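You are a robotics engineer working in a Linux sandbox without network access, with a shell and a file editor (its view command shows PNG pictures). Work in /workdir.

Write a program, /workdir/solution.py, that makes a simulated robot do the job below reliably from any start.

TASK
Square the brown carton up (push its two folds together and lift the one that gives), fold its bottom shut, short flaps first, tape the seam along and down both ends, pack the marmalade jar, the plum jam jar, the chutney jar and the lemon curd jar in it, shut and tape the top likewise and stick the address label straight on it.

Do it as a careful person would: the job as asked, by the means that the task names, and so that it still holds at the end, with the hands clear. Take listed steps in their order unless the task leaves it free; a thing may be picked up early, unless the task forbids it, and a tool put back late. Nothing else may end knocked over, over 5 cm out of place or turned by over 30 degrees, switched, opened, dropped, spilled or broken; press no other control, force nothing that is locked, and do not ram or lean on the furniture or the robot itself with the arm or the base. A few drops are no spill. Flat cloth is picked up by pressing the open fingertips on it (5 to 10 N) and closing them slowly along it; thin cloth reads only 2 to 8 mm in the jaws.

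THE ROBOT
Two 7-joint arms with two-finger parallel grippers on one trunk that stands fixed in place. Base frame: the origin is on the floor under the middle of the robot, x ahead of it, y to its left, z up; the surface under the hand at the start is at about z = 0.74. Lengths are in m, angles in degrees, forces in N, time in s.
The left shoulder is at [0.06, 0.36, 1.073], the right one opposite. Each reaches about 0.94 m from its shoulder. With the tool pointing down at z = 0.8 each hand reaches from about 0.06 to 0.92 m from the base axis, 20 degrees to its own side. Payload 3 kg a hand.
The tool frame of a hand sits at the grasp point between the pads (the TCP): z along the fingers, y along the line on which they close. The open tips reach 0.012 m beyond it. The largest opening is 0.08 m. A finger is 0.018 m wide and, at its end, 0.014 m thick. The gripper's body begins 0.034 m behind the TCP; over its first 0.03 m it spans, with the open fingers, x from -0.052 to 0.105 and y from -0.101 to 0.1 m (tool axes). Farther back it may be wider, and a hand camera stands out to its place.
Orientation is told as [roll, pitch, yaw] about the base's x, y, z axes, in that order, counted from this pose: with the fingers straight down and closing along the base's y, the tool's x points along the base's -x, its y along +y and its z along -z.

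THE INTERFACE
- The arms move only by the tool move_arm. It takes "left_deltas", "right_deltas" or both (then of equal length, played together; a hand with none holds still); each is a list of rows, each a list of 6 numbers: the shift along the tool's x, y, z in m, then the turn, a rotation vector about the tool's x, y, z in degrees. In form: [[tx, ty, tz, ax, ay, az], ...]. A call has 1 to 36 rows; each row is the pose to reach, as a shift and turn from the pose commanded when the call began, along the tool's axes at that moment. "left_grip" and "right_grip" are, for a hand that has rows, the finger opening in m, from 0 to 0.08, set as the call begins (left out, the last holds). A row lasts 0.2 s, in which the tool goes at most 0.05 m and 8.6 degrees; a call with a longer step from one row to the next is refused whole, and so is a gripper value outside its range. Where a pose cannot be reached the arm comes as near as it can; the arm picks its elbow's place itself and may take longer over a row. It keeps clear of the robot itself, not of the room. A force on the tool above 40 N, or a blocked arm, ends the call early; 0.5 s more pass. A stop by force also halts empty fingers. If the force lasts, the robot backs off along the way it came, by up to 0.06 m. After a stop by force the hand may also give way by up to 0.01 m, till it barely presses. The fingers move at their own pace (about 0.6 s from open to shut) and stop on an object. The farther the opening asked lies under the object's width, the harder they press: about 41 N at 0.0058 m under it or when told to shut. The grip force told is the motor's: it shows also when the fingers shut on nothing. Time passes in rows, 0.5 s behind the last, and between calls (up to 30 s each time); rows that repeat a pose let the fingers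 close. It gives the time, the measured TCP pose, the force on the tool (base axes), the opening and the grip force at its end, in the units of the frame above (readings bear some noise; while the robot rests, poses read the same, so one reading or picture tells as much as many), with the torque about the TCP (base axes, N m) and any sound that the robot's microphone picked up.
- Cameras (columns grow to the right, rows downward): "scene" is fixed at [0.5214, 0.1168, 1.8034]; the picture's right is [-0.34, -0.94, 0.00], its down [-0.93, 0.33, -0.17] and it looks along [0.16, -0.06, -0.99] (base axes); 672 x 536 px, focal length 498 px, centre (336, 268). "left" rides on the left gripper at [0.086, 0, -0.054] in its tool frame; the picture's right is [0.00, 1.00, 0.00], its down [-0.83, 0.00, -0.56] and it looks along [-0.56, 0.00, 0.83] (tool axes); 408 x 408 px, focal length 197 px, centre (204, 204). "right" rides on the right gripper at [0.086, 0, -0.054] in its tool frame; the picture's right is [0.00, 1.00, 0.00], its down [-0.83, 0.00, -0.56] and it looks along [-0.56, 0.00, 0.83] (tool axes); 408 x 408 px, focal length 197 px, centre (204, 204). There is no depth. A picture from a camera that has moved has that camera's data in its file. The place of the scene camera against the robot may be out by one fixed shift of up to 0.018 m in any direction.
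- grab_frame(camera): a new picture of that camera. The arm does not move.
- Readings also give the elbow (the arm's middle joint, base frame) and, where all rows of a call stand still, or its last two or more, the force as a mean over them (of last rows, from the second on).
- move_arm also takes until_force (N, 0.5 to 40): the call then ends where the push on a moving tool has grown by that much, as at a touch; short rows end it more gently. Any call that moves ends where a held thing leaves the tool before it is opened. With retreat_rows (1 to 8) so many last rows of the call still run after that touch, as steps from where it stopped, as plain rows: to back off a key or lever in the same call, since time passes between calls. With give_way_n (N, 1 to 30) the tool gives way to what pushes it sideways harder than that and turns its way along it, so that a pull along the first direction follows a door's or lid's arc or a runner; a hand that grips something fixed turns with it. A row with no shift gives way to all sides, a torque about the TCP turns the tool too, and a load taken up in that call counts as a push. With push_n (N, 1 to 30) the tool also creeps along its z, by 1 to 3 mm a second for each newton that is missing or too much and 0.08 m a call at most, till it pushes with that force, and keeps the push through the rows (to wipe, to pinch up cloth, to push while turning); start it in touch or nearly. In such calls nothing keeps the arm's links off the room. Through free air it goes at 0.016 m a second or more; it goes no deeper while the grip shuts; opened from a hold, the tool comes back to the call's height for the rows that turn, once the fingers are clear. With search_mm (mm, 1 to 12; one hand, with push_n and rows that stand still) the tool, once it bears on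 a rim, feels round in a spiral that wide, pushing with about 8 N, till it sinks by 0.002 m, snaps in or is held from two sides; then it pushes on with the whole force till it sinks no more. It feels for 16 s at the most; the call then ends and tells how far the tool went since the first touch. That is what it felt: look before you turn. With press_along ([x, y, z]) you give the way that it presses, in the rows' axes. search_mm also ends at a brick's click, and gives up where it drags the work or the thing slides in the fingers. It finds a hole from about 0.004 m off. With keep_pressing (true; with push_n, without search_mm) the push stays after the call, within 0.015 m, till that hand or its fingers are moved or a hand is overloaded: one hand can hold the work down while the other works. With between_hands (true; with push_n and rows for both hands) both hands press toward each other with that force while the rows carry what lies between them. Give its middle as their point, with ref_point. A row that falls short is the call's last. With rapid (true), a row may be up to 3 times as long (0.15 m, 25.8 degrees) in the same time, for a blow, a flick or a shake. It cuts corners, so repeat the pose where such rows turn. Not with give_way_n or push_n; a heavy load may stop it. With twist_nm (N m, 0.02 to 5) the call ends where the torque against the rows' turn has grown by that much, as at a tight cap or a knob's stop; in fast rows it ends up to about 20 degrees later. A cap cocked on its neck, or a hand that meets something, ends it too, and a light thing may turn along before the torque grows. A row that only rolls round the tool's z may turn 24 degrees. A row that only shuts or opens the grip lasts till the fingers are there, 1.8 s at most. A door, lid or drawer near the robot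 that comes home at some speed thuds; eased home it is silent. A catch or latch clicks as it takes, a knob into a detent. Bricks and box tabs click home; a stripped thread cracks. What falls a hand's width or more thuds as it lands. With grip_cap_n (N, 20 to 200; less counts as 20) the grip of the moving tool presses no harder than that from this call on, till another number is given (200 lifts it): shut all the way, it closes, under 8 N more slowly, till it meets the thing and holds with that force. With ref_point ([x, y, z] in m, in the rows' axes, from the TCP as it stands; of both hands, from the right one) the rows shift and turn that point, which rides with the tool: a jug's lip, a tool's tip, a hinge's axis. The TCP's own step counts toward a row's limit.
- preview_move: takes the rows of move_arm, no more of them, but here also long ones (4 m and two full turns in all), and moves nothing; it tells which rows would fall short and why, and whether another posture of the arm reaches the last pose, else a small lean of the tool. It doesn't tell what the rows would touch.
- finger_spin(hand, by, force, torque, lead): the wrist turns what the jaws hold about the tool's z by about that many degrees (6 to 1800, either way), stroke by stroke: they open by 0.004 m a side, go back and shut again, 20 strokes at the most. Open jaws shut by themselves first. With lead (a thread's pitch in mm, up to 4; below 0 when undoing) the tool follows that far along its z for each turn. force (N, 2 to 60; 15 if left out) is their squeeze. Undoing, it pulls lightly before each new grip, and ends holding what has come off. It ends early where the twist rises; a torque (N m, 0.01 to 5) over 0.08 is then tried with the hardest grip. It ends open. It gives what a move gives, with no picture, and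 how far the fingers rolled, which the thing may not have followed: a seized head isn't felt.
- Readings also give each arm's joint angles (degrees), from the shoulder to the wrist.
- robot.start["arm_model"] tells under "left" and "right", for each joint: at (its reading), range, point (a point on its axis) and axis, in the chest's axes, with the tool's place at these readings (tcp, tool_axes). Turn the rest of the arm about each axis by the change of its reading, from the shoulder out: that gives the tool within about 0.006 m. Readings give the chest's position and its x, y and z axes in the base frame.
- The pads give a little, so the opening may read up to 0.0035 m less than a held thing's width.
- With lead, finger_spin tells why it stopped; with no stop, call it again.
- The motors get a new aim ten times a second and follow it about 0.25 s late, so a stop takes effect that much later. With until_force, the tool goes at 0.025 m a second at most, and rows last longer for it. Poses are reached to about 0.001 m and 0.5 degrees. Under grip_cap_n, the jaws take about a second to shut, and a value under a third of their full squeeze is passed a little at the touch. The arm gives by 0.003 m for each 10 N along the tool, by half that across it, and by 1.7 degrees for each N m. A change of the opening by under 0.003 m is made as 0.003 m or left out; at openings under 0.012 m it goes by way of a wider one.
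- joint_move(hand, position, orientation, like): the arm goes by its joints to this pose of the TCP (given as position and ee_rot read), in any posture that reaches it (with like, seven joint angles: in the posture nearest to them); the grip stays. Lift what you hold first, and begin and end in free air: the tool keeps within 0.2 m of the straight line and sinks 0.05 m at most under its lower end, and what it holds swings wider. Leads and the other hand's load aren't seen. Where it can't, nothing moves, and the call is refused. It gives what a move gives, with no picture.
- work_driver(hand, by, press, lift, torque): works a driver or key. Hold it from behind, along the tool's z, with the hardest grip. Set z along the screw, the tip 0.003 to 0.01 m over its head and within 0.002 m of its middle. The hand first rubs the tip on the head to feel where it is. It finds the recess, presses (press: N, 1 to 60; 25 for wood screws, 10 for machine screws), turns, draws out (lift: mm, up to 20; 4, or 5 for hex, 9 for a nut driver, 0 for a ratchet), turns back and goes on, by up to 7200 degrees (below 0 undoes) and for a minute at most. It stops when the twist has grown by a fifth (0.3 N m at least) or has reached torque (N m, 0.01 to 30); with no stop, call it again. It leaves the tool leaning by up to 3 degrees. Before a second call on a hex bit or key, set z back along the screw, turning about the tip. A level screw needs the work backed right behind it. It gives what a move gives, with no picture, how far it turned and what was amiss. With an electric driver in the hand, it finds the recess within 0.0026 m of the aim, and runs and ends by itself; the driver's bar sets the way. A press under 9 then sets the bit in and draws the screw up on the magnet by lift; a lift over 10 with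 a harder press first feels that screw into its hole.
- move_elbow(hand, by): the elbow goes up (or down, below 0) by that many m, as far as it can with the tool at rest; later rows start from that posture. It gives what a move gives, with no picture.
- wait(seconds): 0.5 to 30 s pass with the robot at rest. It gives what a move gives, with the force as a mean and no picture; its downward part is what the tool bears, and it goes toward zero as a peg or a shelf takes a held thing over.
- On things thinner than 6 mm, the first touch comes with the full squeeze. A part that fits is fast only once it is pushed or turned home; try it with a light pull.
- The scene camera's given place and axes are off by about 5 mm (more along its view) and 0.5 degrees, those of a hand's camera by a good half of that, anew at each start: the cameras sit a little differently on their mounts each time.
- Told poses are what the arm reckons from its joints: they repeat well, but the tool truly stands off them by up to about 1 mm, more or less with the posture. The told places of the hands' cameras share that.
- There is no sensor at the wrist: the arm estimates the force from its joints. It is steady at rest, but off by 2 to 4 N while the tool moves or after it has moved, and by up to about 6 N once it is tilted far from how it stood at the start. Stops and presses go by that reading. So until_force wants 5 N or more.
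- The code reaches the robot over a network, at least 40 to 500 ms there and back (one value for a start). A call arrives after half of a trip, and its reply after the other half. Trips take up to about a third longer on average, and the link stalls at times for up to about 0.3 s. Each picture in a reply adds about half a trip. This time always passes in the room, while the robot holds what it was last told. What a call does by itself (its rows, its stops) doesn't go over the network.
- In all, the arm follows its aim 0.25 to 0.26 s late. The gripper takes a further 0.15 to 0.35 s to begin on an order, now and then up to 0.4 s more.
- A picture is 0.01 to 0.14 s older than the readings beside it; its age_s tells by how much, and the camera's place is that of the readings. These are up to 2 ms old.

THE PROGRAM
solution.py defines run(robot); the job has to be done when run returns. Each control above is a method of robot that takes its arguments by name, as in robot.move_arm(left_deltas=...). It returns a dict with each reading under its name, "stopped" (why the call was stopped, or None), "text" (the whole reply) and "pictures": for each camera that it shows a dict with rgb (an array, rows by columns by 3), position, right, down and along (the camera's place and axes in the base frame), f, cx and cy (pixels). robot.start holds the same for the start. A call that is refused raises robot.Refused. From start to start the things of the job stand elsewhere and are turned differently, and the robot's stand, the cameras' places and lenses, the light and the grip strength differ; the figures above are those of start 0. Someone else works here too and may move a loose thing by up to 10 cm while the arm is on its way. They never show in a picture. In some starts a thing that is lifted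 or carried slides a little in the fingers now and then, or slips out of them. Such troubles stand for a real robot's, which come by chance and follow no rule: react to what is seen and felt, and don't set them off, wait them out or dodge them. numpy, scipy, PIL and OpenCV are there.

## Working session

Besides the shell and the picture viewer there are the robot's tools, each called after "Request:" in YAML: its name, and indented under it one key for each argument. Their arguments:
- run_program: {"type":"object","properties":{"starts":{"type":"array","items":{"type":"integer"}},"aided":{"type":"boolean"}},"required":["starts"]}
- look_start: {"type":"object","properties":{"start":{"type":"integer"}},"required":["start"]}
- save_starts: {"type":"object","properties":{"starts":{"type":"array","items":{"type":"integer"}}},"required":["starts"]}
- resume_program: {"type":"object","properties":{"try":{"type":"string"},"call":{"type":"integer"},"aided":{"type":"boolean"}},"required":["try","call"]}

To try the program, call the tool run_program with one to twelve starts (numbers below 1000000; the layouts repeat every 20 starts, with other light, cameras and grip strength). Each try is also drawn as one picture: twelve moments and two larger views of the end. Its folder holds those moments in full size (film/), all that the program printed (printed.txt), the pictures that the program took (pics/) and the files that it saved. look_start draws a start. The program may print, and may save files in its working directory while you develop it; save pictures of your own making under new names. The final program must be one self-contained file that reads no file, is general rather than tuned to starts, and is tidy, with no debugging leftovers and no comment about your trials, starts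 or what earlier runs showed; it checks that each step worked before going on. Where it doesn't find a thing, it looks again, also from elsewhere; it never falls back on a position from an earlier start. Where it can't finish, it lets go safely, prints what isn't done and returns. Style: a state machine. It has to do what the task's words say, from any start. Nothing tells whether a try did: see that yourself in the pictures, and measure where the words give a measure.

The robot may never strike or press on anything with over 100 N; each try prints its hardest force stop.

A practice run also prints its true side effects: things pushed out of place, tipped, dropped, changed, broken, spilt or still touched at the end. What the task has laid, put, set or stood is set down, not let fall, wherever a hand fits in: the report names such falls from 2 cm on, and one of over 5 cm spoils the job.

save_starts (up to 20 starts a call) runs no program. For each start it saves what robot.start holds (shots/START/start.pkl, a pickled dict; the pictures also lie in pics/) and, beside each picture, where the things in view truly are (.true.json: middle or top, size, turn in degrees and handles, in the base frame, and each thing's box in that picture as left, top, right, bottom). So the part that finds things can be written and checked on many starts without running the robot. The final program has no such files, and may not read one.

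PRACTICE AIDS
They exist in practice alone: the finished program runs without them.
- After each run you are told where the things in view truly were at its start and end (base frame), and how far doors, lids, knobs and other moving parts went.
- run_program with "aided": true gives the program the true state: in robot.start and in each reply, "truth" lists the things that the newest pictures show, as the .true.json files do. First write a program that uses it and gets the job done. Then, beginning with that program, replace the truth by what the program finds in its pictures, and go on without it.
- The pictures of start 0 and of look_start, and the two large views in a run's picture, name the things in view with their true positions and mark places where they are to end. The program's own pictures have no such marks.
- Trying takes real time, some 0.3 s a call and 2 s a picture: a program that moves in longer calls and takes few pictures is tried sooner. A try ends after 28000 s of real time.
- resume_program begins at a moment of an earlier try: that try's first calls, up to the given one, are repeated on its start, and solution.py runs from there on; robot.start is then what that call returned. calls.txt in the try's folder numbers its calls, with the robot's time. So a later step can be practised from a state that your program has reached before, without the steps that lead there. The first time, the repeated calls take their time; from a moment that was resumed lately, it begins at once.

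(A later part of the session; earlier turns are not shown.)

View /workdir/v/a.png

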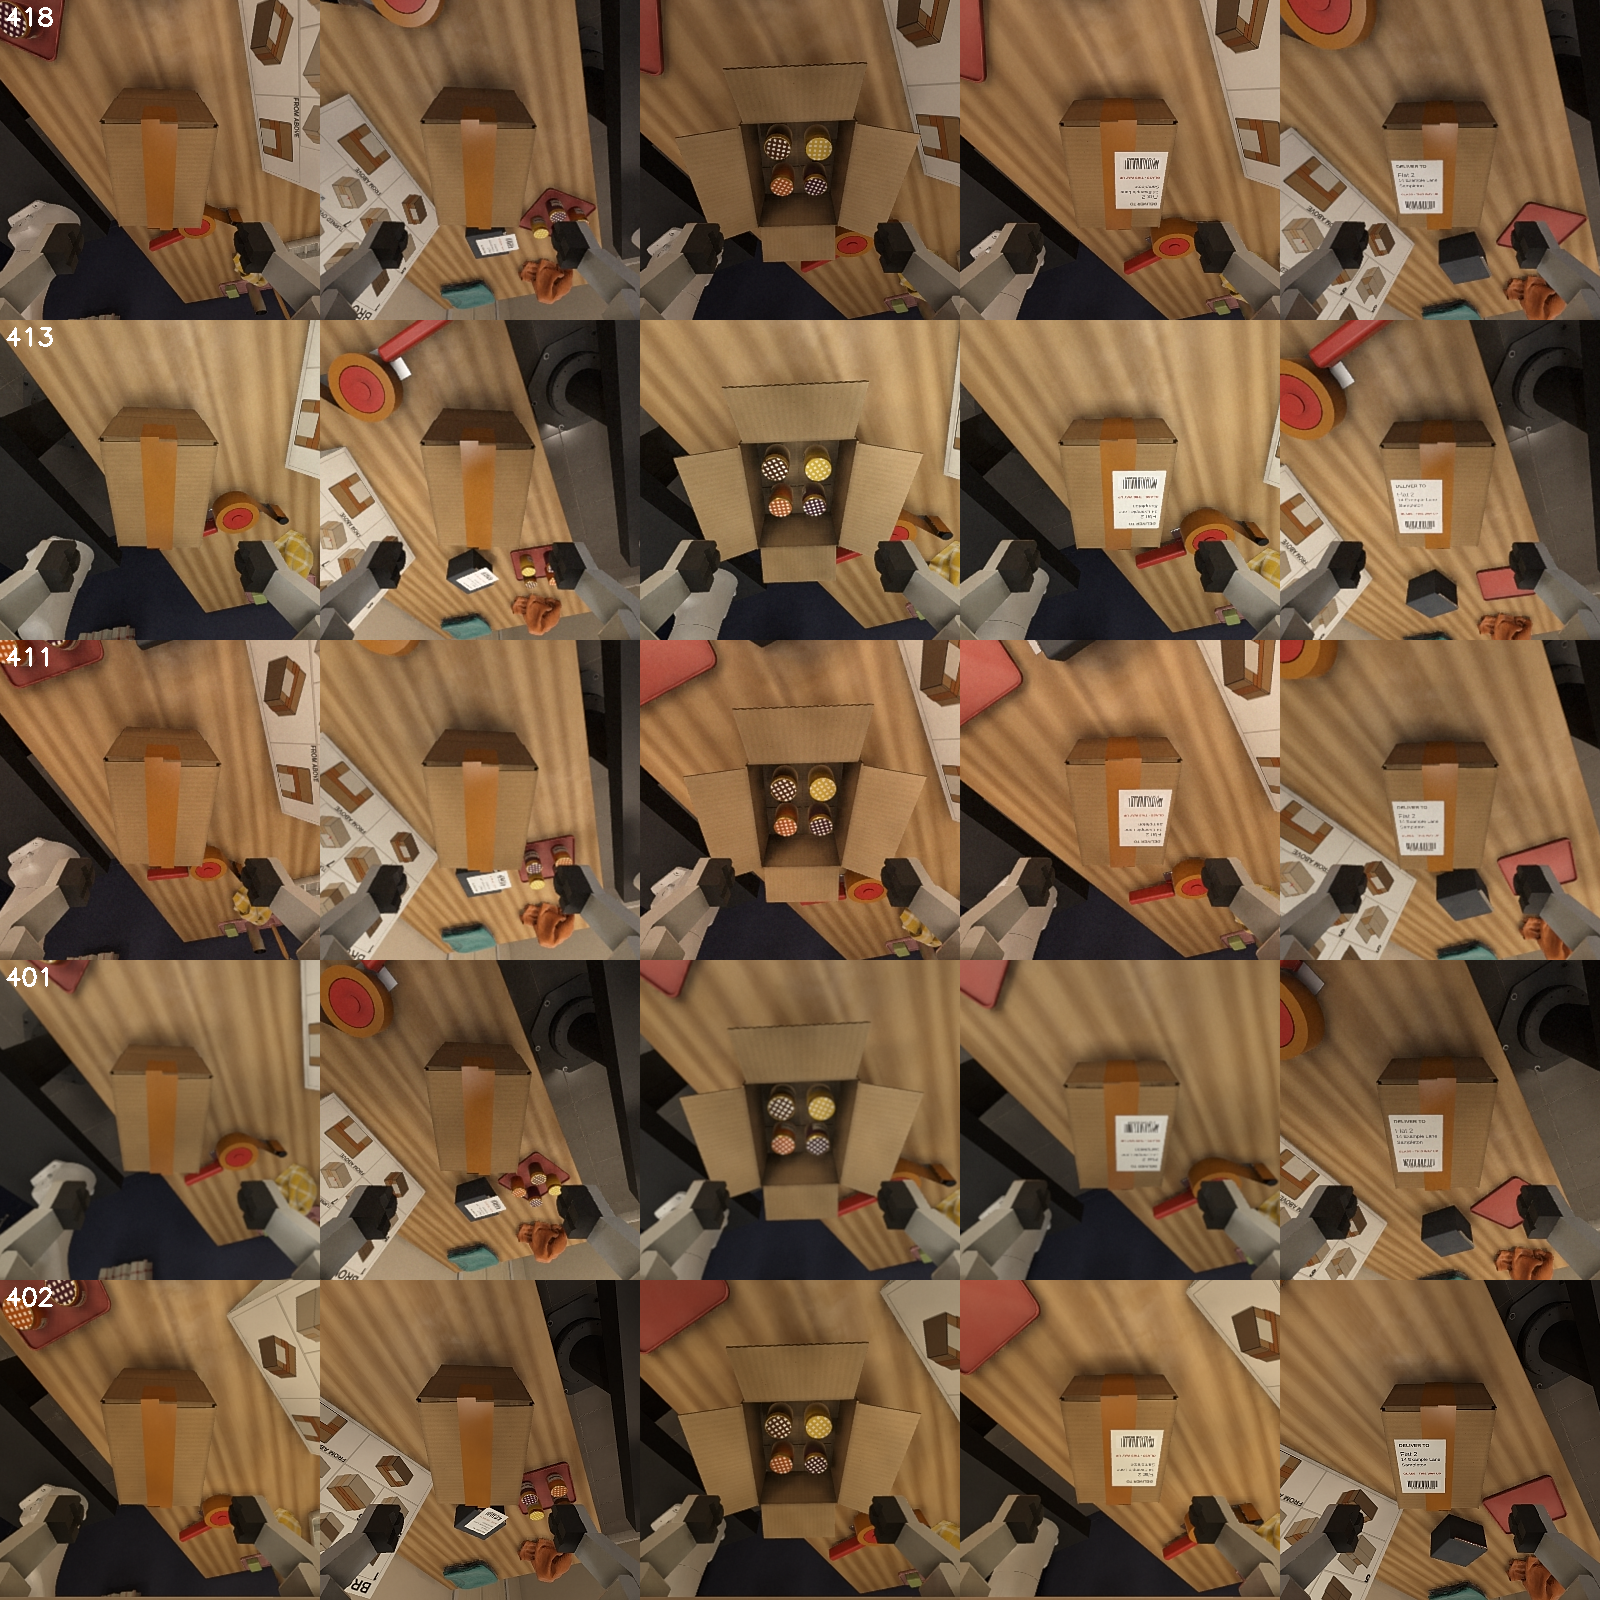

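View /workdir/v/b.png

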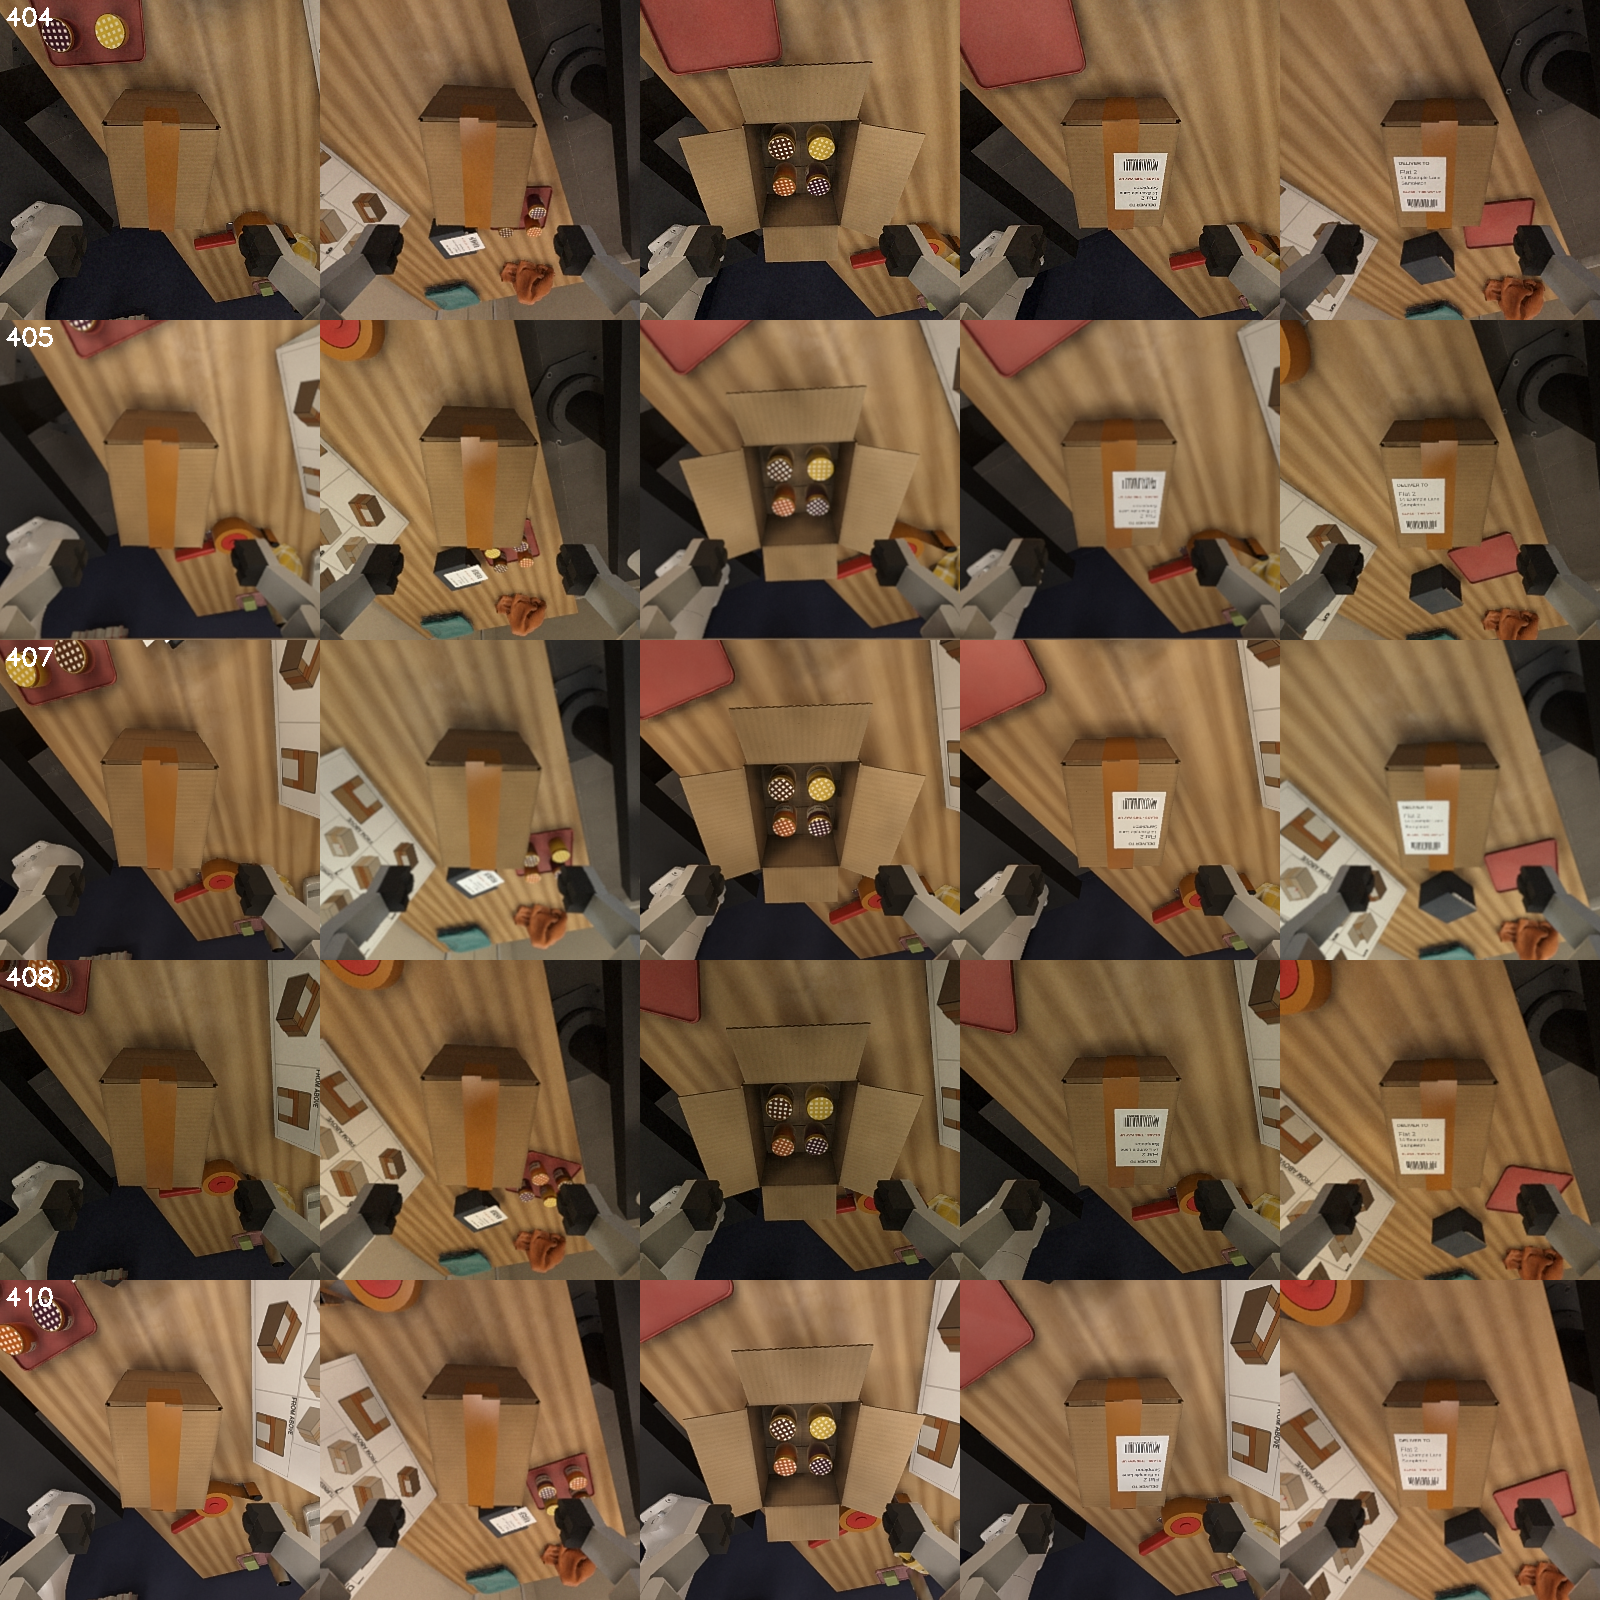

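```bash
cd /workdir && cmp solution.py job_088.py && echo identical && python3 -m py_compile solution.py && echo compiles && wc -l solution.py && grep -nE "open\(|pickle|truth|imwrite|\.save\(|np\.load" solution.py | head
```

```text
identical
compiles
1792 solution.py
```

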